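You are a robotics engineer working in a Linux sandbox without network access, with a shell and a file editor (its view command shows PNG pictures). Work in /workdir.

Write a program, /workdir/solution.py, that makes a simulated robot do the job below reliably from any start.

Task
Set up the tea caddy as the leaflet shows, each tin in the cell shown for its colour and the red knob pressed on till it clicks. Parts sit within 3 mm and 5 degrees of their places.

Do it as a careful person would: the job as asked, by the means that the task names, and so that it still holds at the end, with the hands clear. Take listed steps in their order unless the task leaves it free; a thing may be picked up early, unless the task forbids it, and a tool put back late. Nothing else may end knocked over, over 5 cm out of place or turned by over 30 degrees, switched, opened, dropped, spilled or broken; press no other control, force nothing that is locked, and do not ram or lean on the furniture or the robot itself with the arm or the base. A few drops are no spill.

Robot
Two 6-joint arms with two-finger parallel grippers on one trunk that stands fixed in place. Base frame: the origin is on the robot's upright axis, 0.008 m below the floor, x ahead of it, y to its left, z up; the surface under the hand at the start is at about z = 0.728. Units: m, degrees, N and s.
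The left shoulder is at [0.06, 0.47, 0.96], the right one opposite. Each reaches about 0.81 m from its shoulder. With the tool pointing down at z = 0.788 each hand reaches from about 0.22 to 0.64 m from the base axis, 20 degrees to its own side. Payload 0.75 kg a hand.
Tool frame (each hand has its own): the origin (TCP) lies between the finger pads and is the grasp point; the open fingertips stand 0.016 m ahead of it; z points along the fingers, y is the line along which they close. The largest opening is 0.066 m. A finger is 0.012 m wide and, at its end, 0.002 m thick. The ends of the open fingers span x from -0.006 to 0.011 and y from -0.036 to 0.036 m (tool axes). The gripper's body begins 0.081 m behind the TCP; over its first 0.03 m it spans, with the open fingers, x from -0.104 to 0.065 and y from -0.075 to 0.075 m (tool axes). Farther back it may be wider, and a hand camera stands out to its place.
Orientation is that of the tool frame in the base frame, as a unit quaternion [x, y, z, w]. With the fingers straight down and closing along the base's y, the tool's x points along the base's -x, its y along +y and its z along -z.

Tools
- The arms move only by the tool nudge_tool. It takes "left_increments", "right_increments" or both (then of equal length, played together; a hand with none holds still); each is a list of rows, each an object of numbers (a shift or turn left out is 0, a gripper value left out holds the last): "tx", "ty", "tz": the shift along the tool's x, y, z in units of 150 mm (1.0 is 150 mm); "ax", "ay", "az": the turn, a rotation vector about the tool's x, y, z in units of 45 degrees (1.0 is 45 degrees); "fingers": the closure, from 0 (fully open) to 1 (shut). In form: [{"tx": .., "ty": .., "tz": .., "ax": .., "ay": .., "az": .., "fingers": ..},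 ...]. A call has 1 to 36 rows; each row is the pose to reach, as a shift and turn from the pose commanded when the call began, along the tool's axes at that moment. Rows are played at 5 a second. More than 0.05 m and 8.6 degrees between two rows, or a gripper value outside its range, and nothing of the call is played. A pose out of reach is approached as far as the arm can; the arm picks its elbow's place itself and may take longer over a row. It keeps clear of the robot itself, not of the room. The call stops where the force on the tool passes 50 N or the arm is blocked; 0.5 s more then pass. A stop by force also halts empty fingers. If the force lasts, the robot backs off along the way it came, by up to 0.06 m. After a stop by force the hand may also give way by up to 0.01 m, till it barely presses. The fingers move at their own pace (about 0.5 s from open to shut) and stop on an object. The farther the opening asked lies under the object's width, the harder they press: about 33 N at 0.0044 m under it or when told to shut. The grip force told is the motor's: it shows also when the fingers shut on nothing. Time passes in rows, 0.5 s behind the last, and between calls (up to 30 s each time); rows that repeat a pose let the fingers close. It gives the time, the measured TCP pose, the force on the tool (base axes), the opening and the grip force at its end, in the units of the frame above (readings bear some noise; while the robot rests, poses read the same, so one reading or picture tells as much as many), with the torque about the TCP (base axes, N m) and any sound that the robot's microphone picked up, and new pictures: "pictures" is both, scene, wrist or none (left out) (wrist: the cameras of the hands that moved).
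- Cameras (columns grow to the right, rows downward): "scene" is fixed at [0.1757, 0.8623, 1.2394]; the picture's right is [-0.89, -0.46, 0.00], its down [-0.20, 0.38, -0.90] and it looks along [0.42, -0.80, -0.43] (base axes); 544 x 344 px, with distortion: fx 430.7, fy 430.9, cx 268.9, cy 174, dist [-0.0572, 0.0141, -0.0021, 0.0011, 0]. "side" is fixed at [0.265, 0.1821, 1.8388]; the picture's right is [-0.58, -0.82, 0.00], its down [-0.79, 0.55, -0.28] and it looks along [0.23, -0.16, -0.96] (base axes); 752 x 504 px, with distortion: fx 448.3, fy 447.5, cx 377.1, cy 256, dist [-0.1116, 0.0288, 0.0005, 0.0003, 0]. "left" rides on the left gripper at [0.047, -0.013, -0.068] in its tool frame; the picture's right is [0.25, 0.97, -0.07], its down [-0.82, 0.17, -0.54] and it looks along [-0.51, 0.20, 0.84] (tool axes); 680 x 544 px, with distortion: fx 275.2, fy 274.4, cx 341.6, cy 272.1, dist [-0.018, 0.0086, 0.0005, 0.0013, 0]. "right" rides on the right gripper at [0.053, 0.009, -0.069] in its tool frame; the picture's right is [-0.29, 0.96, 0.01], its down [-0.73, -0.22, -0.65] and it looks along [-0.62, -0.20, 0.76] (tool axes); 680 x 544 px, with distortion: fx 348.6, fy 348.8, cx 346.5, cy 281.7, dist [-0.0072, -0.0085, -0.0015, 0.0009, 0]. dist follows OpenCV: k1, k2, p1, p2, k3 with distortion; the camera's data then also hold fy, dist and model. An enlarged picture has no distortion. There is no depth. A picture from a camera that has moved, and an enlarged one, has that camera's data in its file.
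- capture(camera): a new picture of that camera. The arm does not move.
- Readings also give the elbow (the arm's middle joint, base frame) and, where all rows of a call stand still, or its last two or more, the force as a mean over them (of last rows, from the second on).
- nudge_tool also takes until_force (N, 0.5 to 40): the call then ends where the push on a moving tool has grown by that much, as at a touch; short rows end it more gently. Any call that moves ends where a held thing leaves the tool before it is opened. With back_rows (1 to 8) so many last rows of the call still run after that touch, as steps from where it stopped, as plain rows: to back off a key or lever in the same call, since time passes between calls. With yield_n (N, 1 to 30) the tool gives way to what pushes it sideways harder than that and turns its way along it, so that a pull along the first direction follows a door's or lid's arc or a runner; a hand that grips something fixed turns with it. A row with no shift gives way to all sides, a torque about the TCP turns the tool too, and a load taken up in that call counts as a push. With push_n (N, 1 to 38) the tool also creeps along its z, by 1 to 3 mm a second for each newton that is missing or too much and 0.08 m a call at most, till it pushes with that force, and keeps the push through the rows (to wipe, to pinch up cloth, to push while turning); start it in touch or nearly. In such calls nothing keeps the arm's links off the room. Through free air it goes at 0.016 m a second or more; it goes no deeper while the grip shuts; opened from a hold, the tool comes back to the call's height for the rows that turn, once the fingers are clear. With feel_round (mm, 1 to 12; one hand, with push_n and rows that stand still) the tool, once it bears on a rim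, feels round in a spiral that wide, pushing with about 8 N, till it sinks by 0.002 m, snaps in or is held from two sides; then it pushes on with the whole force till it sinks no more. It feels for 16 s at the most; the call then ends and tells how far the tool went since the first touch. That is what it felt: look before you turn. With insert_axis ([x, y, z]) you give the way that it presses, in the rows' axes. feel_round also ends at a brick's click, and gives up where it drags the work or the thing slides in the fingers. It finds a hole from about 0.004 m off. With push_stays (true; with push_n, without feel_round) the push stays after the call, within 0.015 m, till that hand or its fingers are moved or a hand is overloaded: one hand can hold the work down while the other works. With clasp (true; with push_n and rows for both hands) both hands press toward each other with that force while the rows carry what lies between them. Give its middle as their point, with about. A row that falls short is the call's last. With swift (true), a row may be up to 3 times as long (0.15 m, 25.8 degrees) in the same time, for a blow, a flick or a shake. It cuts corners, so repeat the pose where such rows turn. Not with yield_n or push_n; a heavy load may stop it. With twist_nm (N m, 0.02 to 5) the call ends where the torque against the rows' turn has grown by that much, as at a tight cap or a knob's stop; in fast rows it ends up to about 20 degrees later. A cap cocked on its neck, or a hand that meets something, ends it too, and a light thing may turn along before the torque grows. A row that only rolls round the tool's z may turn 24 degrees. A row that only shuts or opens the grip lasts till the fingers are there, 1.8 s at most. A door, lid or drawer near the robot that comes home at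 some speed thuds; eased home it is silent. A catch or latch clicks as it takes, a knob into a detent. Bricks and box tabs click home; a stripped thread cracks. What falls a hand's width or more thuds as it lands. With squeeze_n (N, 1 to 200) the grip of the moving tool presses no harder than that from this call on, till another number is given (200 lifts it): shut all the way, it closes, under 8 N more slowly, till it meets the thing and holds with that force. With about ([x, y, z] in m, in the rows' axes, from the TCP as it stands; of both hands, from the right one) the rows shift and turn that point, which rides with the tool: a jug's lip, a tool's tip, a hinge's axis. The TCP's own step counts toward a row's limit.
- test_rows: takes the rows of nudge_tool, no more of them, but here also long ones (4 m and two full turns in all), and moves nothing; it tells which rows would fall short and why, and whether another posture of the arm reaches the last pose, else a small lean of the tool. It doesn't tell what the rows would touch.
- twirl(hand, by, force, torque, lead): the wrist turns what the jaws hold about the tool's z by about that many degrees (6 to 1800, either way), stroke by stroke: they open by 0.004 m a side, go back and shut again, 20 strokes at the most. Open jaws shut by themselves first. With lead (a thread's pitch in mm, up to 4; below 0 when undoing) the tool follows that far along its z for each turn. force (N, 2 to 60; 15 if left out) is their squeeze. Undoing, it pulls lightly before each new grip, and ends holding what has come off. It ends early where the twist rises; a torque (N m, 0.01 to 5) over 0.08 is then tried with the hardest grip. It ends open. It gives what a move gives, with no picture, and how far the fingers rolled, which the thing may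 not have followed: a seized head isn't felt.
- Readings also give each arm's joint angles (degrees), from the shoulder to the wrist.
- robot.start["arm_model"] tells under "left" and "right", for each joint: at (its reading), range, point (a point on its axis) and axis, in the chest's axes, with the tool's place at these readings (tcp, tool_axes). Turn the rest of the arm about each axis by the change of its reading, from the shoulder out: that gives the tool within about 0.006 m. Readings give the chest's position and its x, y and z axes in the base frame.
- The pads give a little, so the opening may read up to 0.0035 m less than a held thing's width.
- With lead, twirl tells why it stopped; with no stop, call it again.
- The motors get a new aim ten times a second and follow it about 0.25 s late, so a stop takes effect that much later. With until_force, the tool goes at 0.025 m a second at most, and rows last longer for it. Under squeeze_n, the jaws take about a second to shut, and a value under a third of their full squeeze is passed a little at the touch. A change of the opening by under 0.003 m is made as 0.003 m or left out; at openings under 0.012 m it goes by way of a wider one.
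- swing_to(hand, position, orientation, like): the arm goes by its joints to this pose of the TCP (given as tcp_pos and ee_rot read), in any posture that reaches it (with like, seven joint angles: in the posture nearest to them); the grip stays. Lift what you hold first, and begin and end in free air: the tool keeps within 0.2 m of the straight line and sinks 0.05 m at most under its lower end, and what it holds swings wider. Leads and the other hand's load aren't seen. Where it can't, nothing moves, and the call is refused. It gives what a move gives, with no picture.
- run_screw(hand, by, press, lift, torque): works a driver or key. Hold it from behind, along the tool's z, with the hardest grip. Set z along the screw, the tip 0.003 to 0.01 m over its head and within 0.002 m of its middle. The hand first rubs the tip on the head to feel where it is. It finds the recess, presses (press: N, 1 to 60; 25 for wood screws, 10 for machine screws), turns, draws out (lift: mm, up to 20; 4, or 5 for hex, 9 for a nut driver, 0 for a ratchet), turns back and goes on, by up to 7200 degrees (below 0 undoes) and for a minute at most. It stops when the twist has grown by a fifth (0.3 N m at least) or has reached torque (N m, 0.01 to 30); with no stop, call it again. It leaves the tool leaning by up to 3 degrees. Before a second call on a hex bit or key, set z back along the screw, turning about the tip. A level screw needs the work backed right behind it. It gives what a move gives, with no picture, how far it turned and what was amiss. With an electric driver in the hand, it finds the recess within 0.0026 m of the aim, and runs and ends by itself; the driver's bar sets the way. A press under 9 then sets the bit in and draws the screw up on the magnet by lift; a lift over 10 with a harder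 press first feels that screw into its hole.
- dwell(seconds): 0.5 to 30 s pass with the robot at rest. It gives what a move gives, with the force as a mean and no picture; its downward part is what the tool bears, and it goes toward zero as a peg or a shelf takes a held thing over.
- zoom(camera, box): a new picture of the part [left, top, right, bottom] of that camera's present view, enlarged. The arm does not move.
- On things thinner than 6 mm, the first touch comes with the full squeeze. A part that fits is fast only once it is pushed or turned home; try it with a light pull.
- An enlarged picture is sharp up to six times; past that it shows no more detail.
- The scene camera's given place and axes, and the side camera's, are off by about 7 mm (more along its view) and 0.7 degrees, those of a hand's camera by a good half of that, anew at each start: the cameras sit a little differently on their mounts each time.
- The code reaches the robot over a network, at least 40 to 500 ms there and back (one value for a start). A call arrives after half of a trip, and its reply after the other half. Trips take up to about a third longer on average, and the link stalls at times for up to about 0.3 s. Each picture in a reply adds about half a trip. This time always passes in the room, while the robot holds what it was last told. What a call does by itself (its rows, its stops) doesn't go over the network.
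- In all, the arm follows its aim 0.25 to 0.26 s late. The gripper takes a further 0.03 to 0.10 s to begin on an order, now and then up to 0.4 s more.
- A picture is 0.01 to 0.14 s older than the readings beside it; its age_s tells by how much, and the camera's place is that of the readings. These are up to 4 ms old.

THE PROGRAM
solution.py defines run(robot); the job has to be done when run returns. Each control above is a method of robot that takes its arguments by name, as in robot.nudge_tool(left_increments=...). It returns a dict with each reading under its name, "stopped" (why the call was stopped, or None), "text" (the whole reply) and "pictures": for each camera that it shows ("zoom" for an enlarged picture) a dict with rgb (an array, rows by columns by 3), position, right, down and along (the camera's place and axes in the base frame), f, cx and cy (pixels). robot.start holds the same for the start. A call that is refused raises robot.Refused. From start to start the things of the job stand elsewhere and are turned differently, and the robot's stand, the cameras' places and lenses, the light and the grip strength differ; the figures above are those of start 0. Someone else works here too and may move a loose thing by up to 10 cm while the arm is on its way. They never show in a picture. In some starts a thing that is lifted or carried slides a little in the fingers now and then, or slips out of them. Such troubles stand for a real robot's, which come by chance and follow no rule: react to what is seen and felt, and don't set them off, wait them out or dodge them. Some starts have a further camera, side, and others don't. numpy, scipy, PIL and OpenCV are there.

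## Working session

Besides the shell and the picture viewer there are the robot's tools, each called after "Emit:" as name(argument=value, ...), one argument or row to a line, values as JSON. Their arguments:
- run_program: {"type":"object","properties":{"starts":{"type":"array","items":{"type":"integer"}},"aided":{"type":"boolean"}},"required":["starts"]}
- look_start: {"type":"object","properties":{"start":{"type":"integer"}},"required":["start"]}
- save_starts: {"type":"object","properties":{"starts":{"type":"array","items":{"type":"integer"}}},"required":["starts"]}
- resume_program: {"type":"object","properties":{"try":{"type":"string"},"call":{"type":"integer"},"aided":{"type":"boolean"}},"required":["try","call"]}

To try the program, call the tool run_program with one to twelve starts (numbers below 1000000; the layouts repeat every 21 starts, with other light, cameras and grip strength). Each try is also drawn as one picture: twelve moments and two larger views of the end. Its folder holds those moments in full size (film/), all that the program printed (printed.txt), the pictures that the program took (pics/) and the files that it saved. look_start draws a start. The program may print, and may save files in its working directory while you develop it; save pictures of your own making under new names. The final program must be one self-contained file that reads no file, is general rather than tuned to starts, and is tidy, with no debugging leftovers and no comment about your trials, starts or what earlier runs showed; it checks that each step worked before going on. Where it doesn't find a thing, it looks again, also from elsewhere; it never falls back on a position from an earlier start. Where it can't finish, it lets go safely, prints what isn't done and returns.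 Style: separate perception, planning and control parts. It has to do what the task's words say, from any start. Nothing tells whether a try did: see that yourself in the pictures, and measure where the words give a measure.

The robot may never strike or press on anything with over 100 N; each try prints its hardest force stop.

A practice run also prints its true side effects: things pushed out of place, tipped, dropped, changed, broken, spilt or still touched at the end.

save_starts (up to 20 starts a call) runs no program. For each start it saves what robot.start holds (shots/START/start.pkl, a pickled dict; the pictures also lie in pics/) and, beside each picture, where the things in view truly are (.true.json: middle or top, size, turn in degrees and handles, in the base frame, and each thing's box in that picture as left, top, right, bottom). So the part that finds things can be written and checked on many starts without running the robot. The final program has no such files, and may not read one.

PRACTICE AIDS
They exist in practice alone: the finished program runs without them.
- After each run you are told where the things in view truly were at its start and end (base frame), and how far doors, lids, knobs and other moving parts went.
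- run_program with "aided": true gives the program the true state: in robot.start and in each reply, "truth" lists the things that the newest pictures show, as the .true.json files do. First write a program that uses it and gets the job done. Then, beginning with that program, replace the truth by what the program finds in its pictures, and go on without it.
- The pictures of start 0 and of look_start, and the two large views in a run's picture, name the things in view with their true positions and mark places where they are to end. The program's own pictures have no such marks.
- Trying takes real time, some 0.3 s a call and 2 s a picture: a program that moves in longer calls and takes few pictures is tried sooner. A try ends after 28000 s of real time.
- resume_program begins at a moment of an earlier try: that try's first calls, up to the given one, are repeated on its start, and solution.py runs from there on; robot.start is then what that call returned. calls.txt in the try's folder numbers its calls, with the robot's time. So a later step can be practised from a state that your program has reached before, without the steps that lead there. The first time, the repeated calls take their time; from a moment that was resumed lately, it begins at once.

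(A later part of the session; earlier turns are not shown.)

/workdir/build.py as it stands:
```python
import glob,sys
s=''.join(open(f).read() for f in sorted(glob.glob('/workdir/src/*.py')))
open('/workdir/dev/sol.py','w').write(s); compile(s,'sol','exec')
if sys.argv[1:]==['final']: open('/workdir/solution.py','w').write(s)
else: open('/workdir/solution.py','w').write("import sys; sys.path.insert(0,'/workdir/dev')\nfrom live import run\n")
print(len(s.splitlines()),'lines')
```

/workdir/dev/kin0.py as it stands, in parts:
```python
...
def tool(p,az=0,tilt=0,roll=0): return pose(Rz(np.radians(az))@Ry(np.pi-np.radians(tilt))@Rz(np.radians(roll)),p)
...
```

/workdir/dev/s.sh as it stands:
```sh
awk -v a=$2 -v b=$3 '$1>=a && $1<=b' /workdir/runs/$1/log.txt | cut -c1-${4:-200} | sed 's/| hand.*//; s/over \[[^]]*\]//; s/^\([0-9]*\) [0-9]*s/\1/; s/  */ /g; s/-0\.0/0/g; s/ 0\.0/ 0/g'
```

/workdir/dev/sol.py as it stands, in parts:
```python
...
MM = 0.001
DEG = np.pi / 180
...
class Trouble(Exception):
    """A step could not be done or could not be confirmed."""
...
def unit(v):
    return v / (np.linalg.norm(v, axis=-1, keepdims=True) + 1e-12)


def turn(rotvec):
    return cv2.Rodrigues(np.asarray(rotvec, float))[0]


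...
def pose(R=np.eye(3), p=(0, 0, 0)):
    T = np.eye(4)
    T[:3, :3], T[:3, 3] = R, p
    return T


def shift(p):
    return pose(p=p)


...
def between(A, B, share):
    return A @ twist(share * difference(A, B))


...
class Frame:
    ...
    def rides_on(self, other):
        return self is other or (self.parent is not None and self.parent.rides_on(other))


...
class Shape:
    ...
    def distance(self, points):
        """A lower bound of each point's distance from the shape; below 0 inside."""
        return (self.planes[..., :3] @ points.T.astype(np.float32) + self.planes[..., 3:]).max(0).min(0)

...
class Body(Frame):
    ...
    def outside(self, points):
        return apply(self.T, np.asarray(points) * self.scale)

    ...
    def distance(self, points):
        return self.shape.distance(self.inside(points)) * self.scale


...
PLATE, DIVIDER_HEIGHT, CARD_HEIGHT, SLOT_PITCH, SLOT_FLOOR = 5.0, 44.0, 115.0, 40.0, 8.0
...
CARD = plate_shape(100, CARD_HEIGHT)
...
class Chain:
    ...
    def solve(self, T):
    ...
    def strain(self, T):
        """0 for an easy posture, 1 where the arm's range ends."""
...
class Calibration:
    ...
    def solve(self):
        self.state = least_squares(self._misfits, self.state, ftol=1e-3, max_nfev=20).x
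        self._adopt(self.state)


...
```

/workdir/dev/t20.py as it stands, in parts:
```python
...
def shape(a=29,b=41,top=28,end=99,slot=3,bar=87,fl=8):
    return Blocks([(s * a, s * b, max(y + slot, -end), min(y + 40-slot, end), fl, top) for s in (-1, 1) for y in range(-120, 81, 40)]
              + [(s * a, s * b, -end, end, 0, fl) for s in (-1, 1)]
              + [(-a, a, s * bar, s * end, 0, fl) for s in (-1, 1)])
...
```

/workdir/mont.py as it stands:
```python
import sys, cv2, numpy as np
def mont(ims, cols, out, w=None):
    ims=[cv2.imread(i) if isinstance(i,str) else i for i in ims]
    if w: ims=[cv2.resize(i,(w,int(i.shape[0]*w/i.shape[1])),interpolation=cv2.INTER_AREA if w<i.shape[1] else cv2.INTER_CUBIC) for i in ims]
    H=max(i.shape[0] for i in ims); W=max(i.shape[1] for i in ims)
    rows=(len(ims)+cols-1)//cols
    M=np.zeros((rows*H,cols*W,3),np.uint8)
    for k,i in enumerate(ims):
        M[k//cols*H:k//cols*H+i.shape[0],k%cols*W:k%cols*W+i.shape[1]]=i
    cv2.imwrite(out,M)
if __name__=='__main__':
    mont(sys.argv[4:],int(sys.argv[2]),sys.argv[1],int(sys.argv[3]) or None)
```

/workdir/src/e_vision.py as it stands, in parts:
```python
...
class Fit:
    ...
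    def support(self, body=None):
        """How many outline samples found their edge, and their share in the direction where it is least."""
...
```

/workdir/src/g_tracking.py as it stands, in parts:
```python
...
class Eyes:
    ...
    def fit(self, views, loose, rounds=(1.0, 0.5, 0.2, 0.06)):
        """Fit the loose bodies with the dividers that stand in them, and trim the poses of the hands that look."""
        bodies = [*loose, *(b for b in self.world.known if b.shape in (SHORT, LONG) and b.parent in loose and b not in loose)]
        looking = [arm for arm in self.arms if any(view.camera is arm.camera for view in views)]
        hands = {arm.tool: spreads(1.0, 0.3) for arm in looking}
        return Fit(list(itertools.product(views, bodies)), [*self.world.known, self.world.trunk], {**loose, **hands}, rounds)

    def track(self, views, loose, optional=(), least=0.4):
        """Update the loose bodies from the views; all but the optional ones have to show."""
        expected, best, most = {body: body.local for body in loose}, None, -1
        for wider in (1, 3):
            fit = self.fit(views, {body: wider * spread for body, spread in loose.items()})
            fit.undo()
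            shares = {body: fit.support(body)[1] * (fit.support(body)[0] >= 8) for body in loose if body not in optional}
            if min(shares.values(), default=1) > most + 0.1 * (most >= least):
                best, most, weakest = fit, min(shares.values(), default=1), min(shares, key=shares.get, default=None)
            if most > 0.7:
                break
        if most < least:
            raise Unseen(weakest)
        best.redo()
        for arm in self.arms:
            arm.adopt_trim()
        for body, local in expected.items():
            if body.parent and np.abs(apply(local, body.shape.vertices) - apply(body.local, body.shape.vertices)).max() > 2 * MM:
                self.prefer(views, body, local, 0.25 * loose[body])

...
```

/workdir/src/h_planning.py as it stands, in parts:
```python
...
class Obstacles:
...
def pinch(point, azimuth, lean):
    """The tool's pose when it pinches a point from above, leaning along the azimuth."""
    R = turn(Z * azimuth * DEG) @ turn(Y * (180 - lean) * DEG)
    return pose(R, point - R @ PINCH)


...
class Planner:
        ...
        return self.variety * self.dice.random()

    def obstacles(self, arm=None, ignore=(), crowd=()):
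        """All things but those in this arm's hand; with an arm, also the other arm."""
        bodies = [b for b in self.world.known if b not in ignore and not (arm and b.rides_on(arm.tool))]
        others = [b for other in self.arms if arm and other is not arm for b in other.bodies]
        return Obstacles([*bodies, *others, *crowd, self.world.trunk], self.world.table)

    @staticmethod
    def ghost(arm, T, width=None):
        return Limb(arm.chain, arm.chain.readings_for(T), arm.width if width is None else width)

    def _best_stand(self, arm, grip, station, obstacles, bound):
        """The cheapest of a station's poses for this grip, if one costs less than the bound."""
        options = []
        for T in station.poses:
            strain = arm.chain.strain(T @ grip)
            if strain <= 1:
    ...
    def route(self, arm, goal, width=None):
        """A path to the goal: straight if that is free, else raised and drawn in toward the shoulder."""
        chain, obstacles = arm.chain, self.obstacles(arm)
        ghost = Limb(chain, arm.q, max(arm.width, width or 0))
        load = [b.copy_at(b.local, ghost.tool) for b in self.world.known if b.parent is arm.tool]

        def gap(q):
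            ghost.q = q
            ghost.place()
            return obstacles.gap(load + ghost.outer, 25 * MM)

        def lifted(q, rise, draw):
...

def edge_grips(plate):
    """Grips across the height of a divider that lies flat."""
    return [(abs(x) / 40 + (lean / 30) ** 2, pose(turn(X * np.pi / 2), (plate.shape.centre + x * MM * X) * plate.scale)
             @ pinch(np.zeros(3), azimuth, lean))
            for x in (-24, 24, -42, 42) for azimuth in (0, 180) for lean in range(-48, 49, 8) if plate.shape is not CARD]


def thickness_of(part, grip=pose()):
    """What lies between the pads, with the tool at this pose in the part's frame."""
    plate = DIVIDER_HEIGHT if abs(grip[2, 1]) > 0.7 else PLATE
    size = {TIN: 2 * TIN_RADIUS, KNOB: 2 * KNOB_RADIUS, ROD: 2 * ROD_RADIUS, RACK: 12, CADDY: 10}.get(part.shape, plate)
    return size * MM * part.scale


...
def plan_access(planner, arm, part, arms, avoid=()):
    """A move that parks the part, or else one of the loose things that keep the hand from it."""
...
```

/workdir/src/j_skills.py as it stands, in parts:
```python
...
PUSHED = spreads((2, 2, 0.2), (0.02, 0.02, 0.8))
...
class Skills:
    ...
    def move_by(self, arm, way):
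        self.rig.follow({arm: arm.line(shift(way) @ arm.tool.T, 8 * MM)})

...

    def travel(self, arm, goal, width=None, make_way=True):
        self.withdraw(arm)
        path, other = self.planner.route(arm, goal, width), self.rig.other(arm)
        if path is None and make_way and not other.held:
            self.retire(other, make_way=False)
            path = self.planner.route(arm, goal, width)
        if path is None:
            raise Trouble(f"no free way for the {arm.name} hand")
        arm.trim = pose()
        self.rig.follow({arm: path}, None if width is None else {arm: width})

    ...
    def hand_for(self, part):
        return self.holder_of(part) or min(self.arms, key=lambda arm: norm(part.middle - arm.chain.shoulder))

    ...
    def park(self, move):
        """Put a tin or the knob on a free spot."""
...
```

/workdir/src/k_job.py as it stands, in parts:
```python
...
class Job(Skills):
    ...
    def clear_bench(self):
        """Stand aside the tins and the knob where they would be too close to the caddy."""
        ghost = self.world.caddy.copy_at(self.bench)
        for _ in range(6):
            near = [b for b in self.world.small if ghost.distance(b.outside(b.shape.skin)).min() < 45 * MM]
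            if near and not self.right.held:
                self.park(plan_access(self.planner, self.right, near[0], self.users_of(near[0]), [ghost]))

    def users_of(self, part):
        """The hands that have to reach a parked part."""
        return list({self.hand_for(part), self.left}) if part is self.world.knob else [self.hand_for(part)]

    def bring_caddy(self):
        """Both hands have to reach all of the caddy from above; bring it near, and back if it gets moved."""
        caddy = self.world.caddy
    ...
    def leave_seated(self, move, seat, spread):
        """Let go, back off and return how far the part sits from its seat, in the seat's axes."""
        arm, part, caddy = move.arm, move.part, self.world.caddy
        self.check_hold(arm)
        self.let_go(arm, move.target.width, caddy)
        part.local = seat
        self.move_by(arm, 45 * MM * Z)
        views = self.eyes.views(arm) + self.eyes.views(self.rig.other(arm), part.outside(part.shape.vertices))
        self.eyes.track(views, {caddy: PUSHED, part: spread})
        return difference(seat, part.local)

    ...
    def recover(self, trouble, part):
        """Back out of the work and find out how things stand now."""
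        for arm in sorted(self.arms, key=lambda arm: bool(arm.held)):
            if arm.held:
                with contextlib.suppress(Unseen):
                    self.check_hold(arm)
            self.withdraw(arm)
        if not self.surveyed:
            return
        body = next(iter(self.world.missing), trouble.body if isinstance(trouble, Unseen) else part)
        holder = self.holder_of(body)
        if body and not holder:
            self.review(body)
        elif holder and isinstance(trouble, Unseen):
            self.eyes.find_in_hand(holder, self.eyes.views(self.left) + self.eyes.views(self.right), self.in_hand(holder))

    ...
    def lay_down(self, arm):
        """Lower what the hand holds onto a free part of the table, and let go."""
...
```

View /workdir/runs/031_start16/film.png

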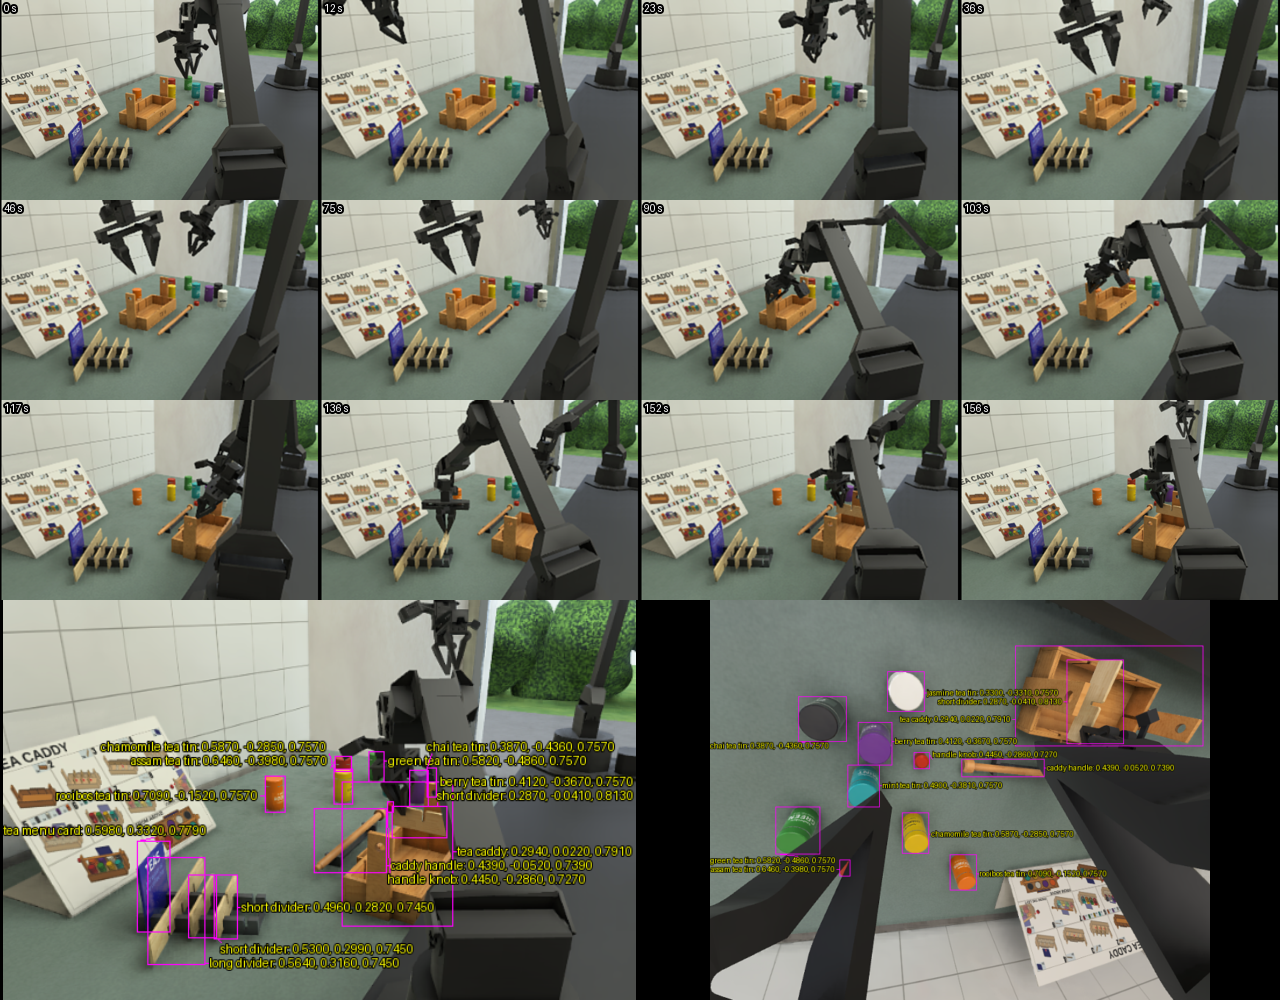

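```bash
cd /workdir && bash dev/s.sh 031_start11 357 376 | grep -v ' \. '; bash dev/s.sh 031_start2 262 268 | grep -v ' \. '; bash dev/s.sh 031_start2 335 372 | grep -v ' \. '; bash dev/s.sh 031_start2 594 600 | grep -v ' \. '; python3 mont.py v/a.jpg 2 1400 runs/031_start11/fit_0363.jpg runs/031_start2/fit_0268.jpg runs/031_start2/fit_0599.jpg runs/031_start2/fit_0361.jpg; cat src/e_vision.py
```

```text
360 settle 6 [-0.2 1.8 1.8] [-0.1 -0.3 -0.2]
362 settle 2 [-0.5 -0.4 -1.7] [0 0.3 -0.1]
363 fit reach_for | purple tin 0 0.80 [2.3 -0.5 -0.2 0 0.1 0] 
363 fit reach_for | purple tin 0 0.80 [4.1 0.5 -0.9 0.1 0.4 0] 
363 PRINT 363 Trouble: the purple tin isn't where it was expected. track<reach_for<pick<fetch<lower
363 RECOVER purple tin
364 REVIEW purple tin
365 WATCH right
367 WATCH right
369 WATCH right
371 gone [] of 4
371 STAND_IN purple tin
373 fit size_up | purple tin 42 0.83 [-3.4 1.3 0 0 0 0] 
374 settle 1 [0.1 -0.8 -1.1] [0 0 -0.3]
375 settle 1 [-0.2 -0.7 -1.6] [-0.1 0.2 0.2]
376 fit reach_for | purple tin 0 0.80 [0.8 -1.3 -0.1 0 0 0] 
376 fit reach_for | purple tin 0 0.80 [4.2 -3.2 -0.3 0 0.5 0] 
376 PRINT 376 Trouble: the purple tin isn't where it was expected. track<reach_for<pick<fetch<lower
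376 RECOVER purple tin
262 CHECKPOINT 6
263 CHECKPOINT 7
263 STAND_IN orange tin
266 fit size_up | orange tin 34 0.75 [0.3 -1.1 0.4 0.1 0 0] 
266 settle 0 [-1.5 0.2 0.9] [0 0.1 0]
267 settle 1 [-1.5 0.3 -0.9] [-0.1 0.2 0]
268 fit reach_for | orange tin 0 0.80 [0.2 -0.1 -0.1 0 0 0] 
268 fit reach_for | orange tin 0 0.80 [0.7 -0.2 0 0.1 0.9 0] 
268 PRINT 268 Trouble: the orange tin isn't where it was expected. track<reach_for<pick<fetch<lower
268 RECOVER orange tin
335 settle 3 [-0.7 -1.5 -0.6] [-0.2 -0.1 -0.1]
336 settle 1 [0.2 -0.8 0.7] [0.0 0.1 -0.1]
337 fit reach_for | orange tin 55 0.62 [0.3 0 0 0 0 0] 
337 fit reach_for | orange tin 55 0.62 [0.4 0 0.1 0 0 0] 
337 settle 0 [0.7 -0.8 0.5] [0 0 -0.1]
337 TAKE right orange tin
340 WATCH left
344 fit track_held | caddy 351 0.67 [0.0 0.5 0 0 0 -0.3] | orange tin 59 0.64 [-0.7 0.4 -0.3 0.2 0.4 0] 
344 fit track_held | caddy 353 0.66 [0 0.6 0.2 0 0 -0.3] | orange tin 59 0.63 [-0.3 0.7 -0.2 0.5 0.1 -0.1] 
345 settle 1 [-0.2 0.3 -1.6] [0.4 -0.2 0]
346 settle 1 [1.7 -1.1 -0.4] [-0.2 -0.2 0.1]
347 settle 1 [1.2 -0.5 0.3] [0 0.1 0.2]
350 fit track_held | caddy 388 0.65 [0.2 0.3 0 0 0 0.1] | orange tin 88 0.68 [-2.8 -1.4 -0.3 -1.0 2.0 0.2] 
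350 fit track_held | caddy 345 0.62 [0.2 0.3 -0.1 0 0 0.1] | orange tin 59 0.36 [18.2 -2.6 5.8 -2.3 -13.6 0.4] 
355 LET_GO right caddy
361 fit leave_seated | caddy 552 0.69 [-0.3 -0.1 0 0 0 0] | orange tin 66 0.32 [-0.1 1.4 1.3 0 0.2 0] 
361 fit leave_seated | caddy 541 0.67 [-0.3 -0.2 -0.1 0 0 0] | orange tin 64 0.34 [-0.4 1.5 1.5 0.2 0.3 0] 
361 PRINT 361 Trouble: the orange tin isn't where it was expected. track<leave_seated<lower_tin<sta
361 RECOVER orange tin
362 REVIEW orange tin
363 WATCH left
365 WATCH left
367 WATCH left
369 gone [] of 2
369 found orange tin [330.5 119.5 730.0] [-0.2 0 -135.1]
369 STAND_IN orange tin
370 CHECKPOINT 8
370 STAND_IN purple tin
372 fit size_up | purple tin 46 0.80 [-0.9 -0.9 0.1 0.1 0 0] 
372 settle 0 [-0.5 0.1 -0.1] [-0.1 0.2 0]
596 fit size_up | teal tin 32 0.72 [-0.5 -0.8 0.7 -0.1 0.3 0] 
597 settle 1 [-0.2 1.5 0.5] [-0.2 -0.3 0.2]
598 settle 1 [-0.7 1.5 0.3] [0 0.2 0]
599 fit reach_for | teal tin 0 0.80 [-0.9 0 0.3 0 0 0] 
599 fit reach_for | teal tin 0 0.80 [-0.9 0.1 0.6 0.2 0.6 0] 
599 PRINT 599 Trouble: the teal tin isn't where it was expected. track<reach_for<pick<fetch<park<
599 RECOVER teal tin
600 REVIEW teal tin


# =============================================================================
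# Perception: pictures, and fitting the shapes' edges to them
# =============================================================================

GLOSS = {TIN: 0.15, RACK: 0.4}   # what an edge of the wrong colours still counts on these shapes


def camera_pose(picture):
    u, _, v = np.linalg.svd(np.array([picture["right"], picture["down"], picture["along"]]).T)
    return pose(u @ v, picture["position"])


def chroma(rgb):
    log = np.log(np.asarray(rgb, np.float32) + 6)
    return log[..., :2] - log[..., 1:]


class View:
    """A picture, its lens and the frame of the camera that took it."""

    def __init__(self, picture, camera, masks=()):
        self.rgb, self.camera, self.masks = np.ascontiguousarray(picture["rgb"]), camera, list(masks)
        self.focal = np.array([picture["f"], picture.get("fy", picture["f"])])
        self.middle = np.array([picture["cx"], picture["cy"]]) - 0.5
        self.dist = np.array(picture.get("dist", np.zeros(5)), float)
        self.size = np.array(self.rgb.shape[1::-1])

    def project(self, points):
        """Pixels of base-frame points; far outside the picture for points that the lens can't see."""
        q = apply(inverse(self.camera.T), points)
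        x, y = np.moveaxis(q[..., :2] / np.maximum(q[..., 2:], 1e-4), -1, 0)
        k1, k2, p1, p2, k3 = self.dist
        r = x * x + y * y
        bent = r < 4
        gain = 1 + bent * r * (k1 + r * (k2 + r * k3))
        return np.stack([x * gain + bent * (2 * p1 * x * y + p2 * (r + 2 * x * x)),
                         y * gain + bent * (p1 * (r + 2 * y * y) + 2 * p2 * x * y)], -1) * self.focal + self.middle

    def rays(self, pixels):
        flat = ((np.asarray(pixels, float) - self.middle) / self.focal).reshape(-1, 1, 2)
        flat = cv2.undistortPoints(flat, np.eye(3), self.dist)[:, 0]
        return unit(np.c_[flat, np.ones(len(flat))]) @ self.camera.T[:3, :3].T

    def holds(self, pixels, margin=3):
        return np.all((pixels > margin) & (pixels < self.size - 1 - margin), axis=-1)

    def colours(self, pixels):
        """The picture's colours at an array of pixels with two leading axes."""
        return cv2.remap(self.rgb, pixels.astype(np.float32), None, cv2.INTER_LINEAR, borderMode=cv2.BORDER_REPLICATE)


def first_hits(eye, points, bodies):
    """For rays from eye through points: share of the way to the first body met, and that body's index."""
    nearest, index = np.full(len(points), np.inf), np.full(len(points), -1)
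    directions = unit(points - eye)
    for k, body in enumerate(bodies):
        to_centre = body.middle - eye
        near = np.flatnonzero(to_centre @ to_centre - np.maximum(directions @ to_centre, 0) ** 2
                              < (body.shape.radius * body.scale) ** 2)
        if len(near):
            local_eye = body.inside(eye)
            t = body.shape.hit(local_eye, body.inside(points[near]) - local_eye)
            closer = t < nearest[near]
            nearest[near[closer]], index[near[closer]] = t[closer], k
    return nearest, index


def over_table(points):
    return (np.abs(points[..., :2] - (0.56, 0)) < (0.39, 0.72)).all(-1)


def meets_table(eye, rays):
    """Which rays end on the table top, and not somewhere in the room."""
    return over_table(eye + rays * (eye[2] - TABLE_GUESS) / np.maximum(-rays[:, 2:], 1e-6))


class Edges:
    """The edge samples of one body that one view should show, and the colour step expected at each."""

    def __init__(self, view, body, scene):
        self.view, self.body = view, body
        eye, R = view.camera.p, body.T[:3, :3]
        samples = np.vstack([body.shape.paint, body.shape.edge_samples(body.inside(eye))])
        points, out = body.outside(samples[:, 0]), samples[:, 2] @ R.T
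        pixels = view.project(points)
        across = np.linalg.norm(np.cross(samples[:, 1] @ R.T, unit(points - eye)), axis=1)
        keep = np.flatnonzero(view.holds(pixels, 4) & (across > 0.3))
        travelled = np.cumsum(np.minimum(np.linalg.norm(np.diff(pixels[keep], axis=0, prepend=0), axis=1), 7)) // 7
        keep = keep[np.diff(travelled, prepend=-1) > 0]
        scene = list(scene) + view.masks
        keep = keep[first_hits(eye, points[keep] + 0.2 * MM * out[keep], scene)[0] > 1]
        samples, points, out = samples[keep], points[keep], out[keep]
        aside = unit(np.cross(samples[:, 1] @ R.T, points - eye))
        aside *= np.where((aside * out).sum(1) < 0, -1, 1)[:, None]
        pixel = np.linalg.norm(points - eye, axis=1, keepdims=True) / view.focal[0]
        behind = first_hits(eye, points + 2.5 * pixel * aside, scene)[1]
        behind[keep < len(body.shape.paint)] = -2
        palette = [b.colour for b in scene] + ["white", "table"]
        self.step = np.array(CHROMA[body.colour]) - np.array([CHROMA[colour] for colour in palette])[behind]
        self.darker = (body.colour in DARK_COLOURS) - np.isin(palette, DARK_COLOURS).astype(int)[behind]
        self.outline = (np.linalg.norm(self.step, axis=1) > 0.1) | (self.darker != 0) | (body.shape is RACK)
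        unforeseen = np.array([b.shape is TRUNK for b in scene] + [False, True])[behind] & ~meets_table(eye, points - eye)
        self.leniency = np.where(unforeseen, 0.5, GLOSS.get(body.shape, 0))
        if body.shape is TIN and R[2, 2] > 0.7:   # its side mirrors the table, so only its lid counts as outline
            self.outline &= samples[:, 0, 2] > (TIN_HEIGHT - 2) * MM
        self.proof = self.outline & ~unforeseen
        self.local, self.along, self.aside = samples[:, 0], samples[:, 1], aside @ R
        telltale = (behind == -2) | (body.shape is KNOB) & (np.linalg.norm(self.local[:, :2], axis=1) < 11 * MM)
        self.weight = np.where(telltale, 4, 1)   # band and bore tell which end is up

    def __len__(self):
        return len(self.local)

    def place(self):
        """Project the samples; `pull` is how a point's movement shifts its edge in the picture."""
        view, R = self.view, self.body.T[:3, :3]
        self.points = self.body.outside(self.local)
        self.pixels = view.project(self.points)
        slopes = np.stack([view.project(self.points + 1e-5 * d) - self.pixels for d in np.eye(3)], -1) / 1e-5
        self.tangent = unit(np.einsum("nij,nj->ni", slopes, self.along @ R.T))
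        self.normal = self.tangent[:, ::-1] * (1, -1)
        self.pull = np.einsum("ni,nij->nj", self.normal, slopes)
        flip = np.where((self.pull * (self.aside @ R.T)).sum(1) < 0, -1, 1)[:, None]
        self.normal, self.pull = self.normal * flip, self.pull * flip

    def candidates(self, reach, count=5):
        """Offsets (px along the normal) and weights of the likeliest picture edges near each sample."""
        offsets = np.arange(-reach - 3, reach + 4)
        line = self.pixels[:, None] + offsets[:, None] * self.normal[:, None]
        profile = np.mean([self.view.colours(line + a * self.tangent[:, None]) for a in (-3, -1.5, 0, 1.5, 3)],
                          axis=0, dtype=np.float32)
        change = profile[:, 4:-2] - profile[:, 2:-4]
        light = change.mean(2)
        slope = np.sqrt(light ** 2 + 2 * ((change - light[..., None]) ** 2).sum(2))
        inner, outer = (profile[:, :-6] + profile[:, 1:-5]) / 2, (profile[:, 6:] + profile[:, 5:-1]) / 2
        contrast = slope / ((inner + outer).mean(2) / 2 + 25)
        expected = self.step[:, None]
        size = np.linalg.norm(expected, axis=2)
        found = chroma(inner) - chroma(outer)
        share = np.clip((found * expected).sum(2) / (size ** 2 + 1e-6), 0.7, 1.2)
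        misfit = np.linalg.norm(found - share[..., None] * expected, axis=2) / (0.16 + 0.12 * size)
        rise = self.darker[:, None] * np.log((outer.max(2) + 6) / (inner.max(2) + 6))
        likeness = np.exp(-misfit ** 2 / 2) * np.where(self.darker[:, None] == 0, 1, np.clip(rise / 0.4, 0, 1))
        weight = contrast ** 2 / (contrast ** 2 + 0.1 ** 2) * np.maximum(likeness, self.leniency[:, None])
        before, after = np.roll(slope, 1, 1), np.roll(slope, -1, 1)
        weight *= (slope >= before) & (slope > after) & self.view.holds(line[:, 3:-3])
        weight[:, [0, -1]] = 0
        where = offsets[3:-3] + np.clip((before - after) / (2 * np.minimum(before + after - 2 * slope, -1e-6)), -1, 1)
        best = np.argsort(-weight, axis=1)[:, :count]
        return np.take_along_axis(where, best, 1), np.take_along_axis(weight, best, 1)


class Fit:
    """Moves the loose frames until the bodies' edges lie on the edges in the views.

    sights are pairs of a view and a body. loose maps a frame to how far it may be off: six spreads (shift, turn, in its own axes)
    or a matrix whose columns are independent twists.
    """

    def __init__(self, sights, scene, loose, rounds=(1.0, 0.35, 0.08)):
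        self.frames = list(loose)
        self.spreads = [np.diag(s) if np.ndim(s) == 1 else s for s in loose.values()]
        self.starts = [f.local.copy() for f in self.frames]
        self.cuts = np.cumsum([0] + [s.shape[1] for s in self.spreads])
        self.state = np.zeros(self.cuts[-1])
        self.covariance = np.eye(len(self.state))
        self.edges = []
        for width in rounds:
            self.edges = [e for e in (Edges(v, b, scene) for v, b in sights) if len(e)]
            if self.edges:
                self._settle(width)

    def _jacobian(self, edges):
        columns = []
        for frame, spread in zip(self.frames, self.spreads):
            sign = int(edges.body.rides_on(frame)) - int(edges.view.camera.rides_on(frame))
            T = frame.T
            moment = np.cross(edges.points - T[:3, 3], edges.pull)
            columns.append(sign * np.c_[edges.pull @ T[:3, :3], moment @ T[:3, :3]] @ spread)
        return np.hstack(columns)

    def _settle(self, width):
        """Softly assign picture edges to samples, ever more narrowly, and solve for the state."""
        parts = []
        for edges in self.edges:
            edges.place()
            J = self._jacobian(edges)
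            blur = np.clip(width * np.linalg.norm(J, axis=1), 1.2, 30)
            parts.append((J, blur, *edges.candidates(int(2.2 * np.percentile(blur, 80)) + 2), edges.outline))
        J, blur, offsets, weights, outline = (np.concatenate(p) for p in zip(*parts))
        start = self.state.copy()
        for narrowing in np.geomspace(1, 0.2, 10):
            sigma = np.maximum(blur * narrowing, 0.8)
            gaps = offsets - (J @ (self.state - start))[:, None]
            belief = weights * np.exp(-0.5 * (gaps / sigma[:, None]) ** 2)
            total = belief.sum(1)
            aim = (belief * offsets).sum(1) / (total + 1e-9)
            trust = total / (total + 0.15) * np.where(outline, 1, 0.6 / sigma) / (2.5 + 0.5 * sigma ** 2)
            information = J.T @ (J * trust[:, None]) + np.eye(len(start))
            self.state = np.linalg.solve(information, J.T @ (trust * (aim + J @ start)))
        self.covariance = np.linalg.inv(information)
        gaps = offsets - (J @ (self.state - start))[:, None]
        matched = ((np.abs(gaps) < 1.6) & (weights > 0.08)).any(1)
        evidence = np.log1p((weights * np.exp(-gaps ** 2 / 2)).sum(1) / 0.15)
        ends = np.cumsum([len(e) for e in self.edges])[:-1]
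        for edges, found, weight in zip(self.edges, np.split(matched, ends), np.split(evidence, ends)):
            edges.matched, edges.evidence = found, weight
        self._write(self.state)

    def _write(self, state):
        for k, frame in enumerate(self.frames):
            frame.local = self.starts[k] @ twist(self.spreads[k] @ state[self.cuts[k]:self.cuts[k + 1]])

    def undo(self):
        self._write(0 * self.state)

    def redo(self):
        self._write(self.state)

    def evidence(self):
        """How well the samples lie on edges, on average."""
        return sum(e.evidence @ e.weight for e in self.edges) / (15 + sum(e.weight.sum() for e in self.edges))

    def support(self, body=None):
        """How many outline samples found their edge, and their share in the direction where it is least."""
        edges = [e for e in self.edges if body is None or e.body.rides_on(body)]
        pulls = unit(np.vstack([e.pull[e.proof] for e in edges] + [np.zeros((0, 3))]))
        found = pulls[np.concatenate([e.matched[e.proof] for e in edges] + [np.zeros(0, bool)])]
        shares = np.linalg.solve(pulls.T @ pulls + 3 * np.eye(3), found.T @ found + 2.4 * np.eye(3))
        return len(found), float(np.linalg.eigvals(shares).real.min())


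def spread_about(body, T, spread):
    """The body's twists for spreads that are given about another pose."""
    A = inverse(body.T) @ T
    R = A[:3, :3]
    return np.block([[R, np.cross(A[:3, 3], R.T).T], [0 * R, R]]) * spread
```

View /workdir/v/a.jpg

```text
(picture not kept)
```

```bash
cd /workdir
PYTHONPATH=. python3 - <<'E'
from dev.ed import *
sub('src/e_vision.py','''    def support(self, body=None):
        """How many outline samples found their edge, and their share in the direction where it is least."""
        edges = [e for e in self.edges if body is None or e.body.rides_on(body)]
        pulls = unit(np.vstack([e.pull[e.proof] for e in edges] + [np.zeros((0, 3))]))
        found = pulls[np.concatenate([e.matched[e.proof] for e in edges] + [np.zeros(0, bool)])]
        shares = np.linalg.solve(pulls.T @ pulls + 3 * np.eye(3), found.T @ found + 2.4 * np.eye(3))
        return len(found), float(np.linalg.eigvals(shares).real.min())
''','''    def support(self, body=None, inner=False):
        """How many outline samples (or inner ones too) found their edge, and their share in the direction where it is least."""
        edges = [e for e in self.edges if body is None or e.body.rides_on(body)]
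        pulls = unit(np.vstack([e.pull[e.proof | inner] for e in edges] + [np.zeros((0, 3))]))
        found = pulls[np.concatenate([e.matched[e.proof | inner] for e in edges] + [np.zeros(0, bool)])]
        shares = np.linalg.solve(pulls.T @ pulls + 3 * np.eye(3), found.T @ found + 2.4 * np.eye(3))
        return len(found), float(np.linalg.eigvals(shares).real.min())

    def confidence(self, body):
        """The body's support, by all of its edges where too little of its outline shows."""
        count, share = self.support(body, sum(e.proof.sum() for e in self.edges if e.body.rides_on(body)) < 16)
        return share * (count >= 8)
''')
sub('src/g_tracking.py','fit.support(body)[1] * (fit.support(body)[0] >= 8) for body','fit.confidence(body) for body')
sub('src/k_job.py','self.eyes.track(views, {caddy: PUSHED, part: spread})','self.eyes.track(views, {caddy: PUSHED, part: spread}, least=0.3)')
cut('src/k_job.py','        for _ in range(6):\n            near = [b for b in self.world.small if ghost','    def users_of','''        for _ in range(6):
            near = [b for b in self.world.small if ghost.distance(b.outside(b.shape.skin)).min() < 35 * MM]
            if not near:
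                return
            arm = self.hand_for(near[0])
            if arm.held:
                self.lay_down(arm)
            self.park(plan_access(self.planner, arm, near[0], self.users_of(near[0]), [ghost]))
        raise Trouble("there is no room for the caddy")

''')
sub('src/h_planning.py','''        """All things but those in this arm's hand; with an arm, also the other arm."""
        bodies = [b for b in self.world.known if b not in ignore and not (arm and b.rides_on(arm.tool))]
        others = [b for other in self.arms if arm and other is not arm for b in other.bodies]
        return Obstacles([*bodies, *others, *crowd, self.world.trunk], self.world.table)
''','''        """All things but those in this arm's hand."""
        bodies = [b for b in self.world.known if b not in ignore and not (arm and b.rides_on(arm.tool))]
        return Obstacles([*bodies, *crowd, self.world.trunk], self.world.table)

    def other_arm(self, arm):
        return Obstacles([body for other in self.arms if other is not arm for body in other.bodies], 0)
''')
sub('src/h_planning.py','chain, obstacles = arm.chain, self.obstacles(arm)\n','chain, obstacles, other = arm.chain, self.obstacles(arm), self.other_arm(arm)\n')
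sub('src/h_planning.py','''            return obstacles.gap(load + ghost.outer, 25 * MM)
''','''            return obstacles.gap(load + ghost.outer, other.gap(load + ghost.outer, 50 * MM) / 2)
''')
sub('src/h_planning.py','''    @staticmethod
    def gaze(''','''    def ways_apart(self, arm):
        """Short straight moves through free room that widen the gap between the arms, the best first."""
        obstacles, other, options = self.obstacles(arm), self.other_arm(arm), []
        room, gap = obstacles.gap(arm.outer, 10 * MM) - MM, other.gap(arm.outer, 50 * MM)
        for way in itertools.product((-1, 0, 1), (-1, 0, 1), (0.2, 1)):
            goal = shift(50 * MM * unit(np.array(way))) @ arm.tool.T
            ghosts = [self.ghost(arm, between(arm.tool.T, goal, share)).outer for share in (0.3, 1)]
            gain = sum(other.gap(ghost, 0.1) - gap for ghost in ghosts)
            if gap < 45 * MM and gain > 0 and arm.chain.strain(goal) < 1 and obstacles.gap(sum(ghosts, []), 10 * MM) > room:
                options.append((gain, goal[:3, 3] - arm.tool.p))
        return [way for _, way in sorted(options, key=lambda option: -option[0])]

    @staticmethod
    def gaze(''')
sub('src/j_skills.py','''        path, other = self.planner.route(arm, goal, width), self.rig.other(arm)
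        if path is None and make_way and not other.held:
''','''        path, other = self.planner.route(arm, goal, width), self.rig.other(arm)
        crowded = self.planner.other_arm(arm).gap(self.planner.ghost(arm, goal, width).outer, 35 * MM) < 30 * MM
        if (path is None or crowded) and make_way and not other.held:
''')
sub('src/j_skills.py','''    def travel(self''','''    def part_hands(self):
        """The robot refuses to move arms that are too close to each other, except apart."""
        for arm in (arm for arm in self.arms if not arm.held):
            for way in self.planner.ways_apart(arm)[:3]:
                with contextlib.suppress(Stopped):
                    self.move_by(arm, way)
                    return

    def travel(self''')
sub('src/k_job.py','''        """Back out of the work and find out how things stand now."""
''','''        """Back out of the work and find out how things stand now."""
        if isinstance(trouble, Stopped):
            self.part_hands()
''')
E
grep -n "obstacles(" src/*.py | grep -v "ignore=" ; grep -n "class Trouble" -A3 src/*.py; python3 build.py; ls runs/031_start18/*.jpg | tail -5; bash dev/s.sh 031_start18 352 366 | cut -c1-200; bash dev/s.sh 031_start13 1 999 | grep 'JUDGE\|SEATED card'
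```

```text
src/h_planning.py:92:        obstacles = [self.obstacles(None, (part, *station.ignore), station.crowd) for station in stations]
src/h_planning.py:117:        chain, obstacles, other = arm.chain, self.obstacles(arm), self.other_arm(arm)
src/h_planning.py:160:        obstacles, other, options = self.obstacles(arm), self.other_arm(arm), []
src/a_geometry.py:23:class Trouble(Exception):
src/a_geometry.py-24-    """A step could not be done or could not be confirmed."""
src/a_geometry.py-25-
src/a_geometry.py-26-
2810 lines
runs/031_start18/fit_0341.jpg
runs/031_start18/fit_0349.jpg
runs/031_start18/fit_0351.jpg
runs/031_start18/fit_0354.jpg
runs/031_start18/loc_0365.jpg
352 . settle l 2 [633.2 370.0 876.2] w 13.2 F [-7.8 0.6 0]
352 settle 1 [-0.2 -0.9 0.3] [0 0.1 0.1]
353 . settle l 8 [633.3 370.1 836.2] w 13.2 F [1.8 0 2.0]
353 settle 1 [-0.1 -0.8 0.2] [0.2 0.2 0.4]
354 fit reach_for | card 37 0.63 [0.1 -0.1 0 0 0 0] 
354 fit reach_for | card 38 0.63 [0.1 -0.2 -0.3 -0.1 0.1 -0.1] 
354 settle 0 [0.1 -0.6 0.4] [0.1 0.1 0.3]
354 TAKE left card
355 . grip l 2 [633.5 370.2 836.1] w 4.0 F [0.4 -0.9 2.4]
356 . move_by l 7 [633.5 370.6 873.6] w 4.0 F [-0.1 -0.4 -2.1]
357 !! ['heard: thud', 'stopped in row 6 (left hand): the held thing left the tool; the commanded pose is now the measured one'] [0.5778, 0.2449, 0.8937] [0.3805, 0779, 0.8615]
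358 PRINT 358 Trouble: DROP play<follow<travel<hover<fetch<s
358 RECOVER card
358 REVIEW card
359 . travel r 27 [337.9 -334.2 1063.1] w 65.7 F [3.7 1.2 0.8]
359 WATCH left
360 . travel l 9 [541.5 329.9 1006.9] w 65.7 F [7.0 -1.5 0.8]
361 WATCH left
362 . travel l 7 [480.2 225.7 1000.7] w 65.7 F [4.8 -4.0 1.1]
363 WATCH left
364 . travel l 19 [514.0 143.6 987.2] w 65.7 F [-2.4 2.3 0.6]
365 gone [] of 1
365 found card [601.0 275.3 715.3] [73.6 -64.3 -63.2]
365 SLOT_IN card
365 PRINT 365 Trouble: no grip for the card. plan_lift<plan_plate<slot_in
365 RECOVER card
365 REVIEW card
366 . travel r 2 [337.4 -333.9 1059.9] w 65.7 F [0.7 0.6 1.3]
366 WATCH left
273 SEATED card [-0.5 -0.3 0.3 0.6 -0.3 0.2]
695 JUDGE caddy true [0.4 -0.4 0.2] belief [0.0 0 0]
695 JUDGE short divider true [0.3 0.1 -0.1] belief [0.6 -0.9 -0.7]
695 JUDGE short divider true [0.4 0.6 -0.1] belief [0.5 -0.7 -0.5]
695 JUDGE short divider true [-0.4 0.1 -0.1] belief [0 0.1 -0.5]
695 JUDGE long divider true [-0.6 -0.4 -0.1] belief [0.1 -0.6 -0.8]
695 JUDGE card true [-0.2 2.4 0.1] belief [-0.8 -0.9 0.2]
695 JUDGE rod true [0.1 -1.1 -0.7] belief [0.0 0 0]
695 JUDGE red tin true [-0.6 1.4 -1.9] belief [0.3 0.5 0.2]
695 JUDGE orange tin true [-1.1 0.2 -1.9] belief [-0.7 -0.1 0.3]
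695 JUDGE yellow tin true [1.1 0.4 -1.9] belief [1.1 0.5 0.3]
695 JUDGE green tin true [-0.8 0.9 -1.9] belief [-0.5 0.1 0.2]
695 JUDGE teal tin true [-1.0 -0.1 -1.9] belief [-1.3 -0.5 0.2]
695 JUDGE purple tin true [0.7 0.8 -1.9] belief [1.5 0.3 0.4]
695 JUDGE white tin true [-0.4 0.3 -1.9] belief [-0.7 0 0.3]
695 JUDGE black tin true [0.4 -0.2 -1.9] belief [0.2 0 0.1]
695 JUDGE knob true [-0.2 -0.5 -0.5] belief [0.0 0 0]
```

```bash
cd /workdir && python3 mont.py v/a.jpg 1 1500 runs/031_start18/loc_0365.jpg runs/031_start18/fit_0351.jpg; python3 - <<'E'
import cv2
a=cv2.imread('/workdir/runs/031_start18/loc_0365.jpg'); print(a.shape); cv2.imwrite('/workdir/v/a.jpg',cv2.resize(a,None,fx=1600/a.shape[1],fy=1600/a.shape[1],interpolation=cv2.INTER_AREA))
E
```

```text
(544, 2040, 3)
```

View /workdir/v/a.jpg

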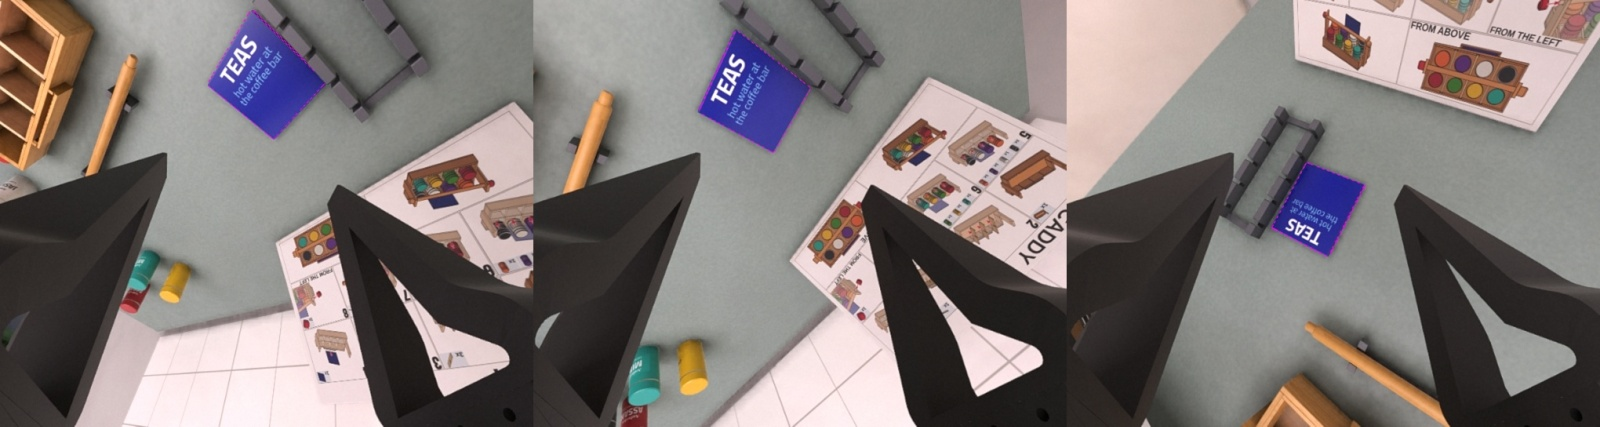

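```bash
cd /workdir && PYTHONPATH=. python3 - <<'E'
from dev.ed import *
cut('src/h_planning.py','def edge_grips','def thickness_of','''def edge_grips(plate):
    """Grips on a plate that lies flat: across a divider's height, or across a corner of the card."""
    holds = [(x * X, azimuth, 0, abs(x) / 40) for x in (-24, 24, -42, 42) for azimuth in (0, 180)]
    if plate.shape is CARD:
        holds = [(np.sign(turn(Z * out * DEG) @ X) * (38, CARD_HEIGHT / 2 - 12, 0), out + half, 17 if half else -17, 0)
                 for out in (45, 135, 225, 315) for half in (0, 180)]
    flat = pose(turn(X * np.pi / 2), plate.shape.centre * plate.scale)
    return [(cost + ((lean - best) / 30) ** 2, flat @ pinch(point * MM * plate.scale, azimuth, lean))
            for point, azimuth, best, cost in holds for lean in range(-48, 49, 8)]


''')
E
python3 build.py; python3 - <<'E'
import json
json.dump({str(s):{"drop":[["card","travel",0.45]],"steps":[5]} for s in (18,10,7)},open('/workdir/dev/plan.json','w'))
E
```

```text
2814 lines
```

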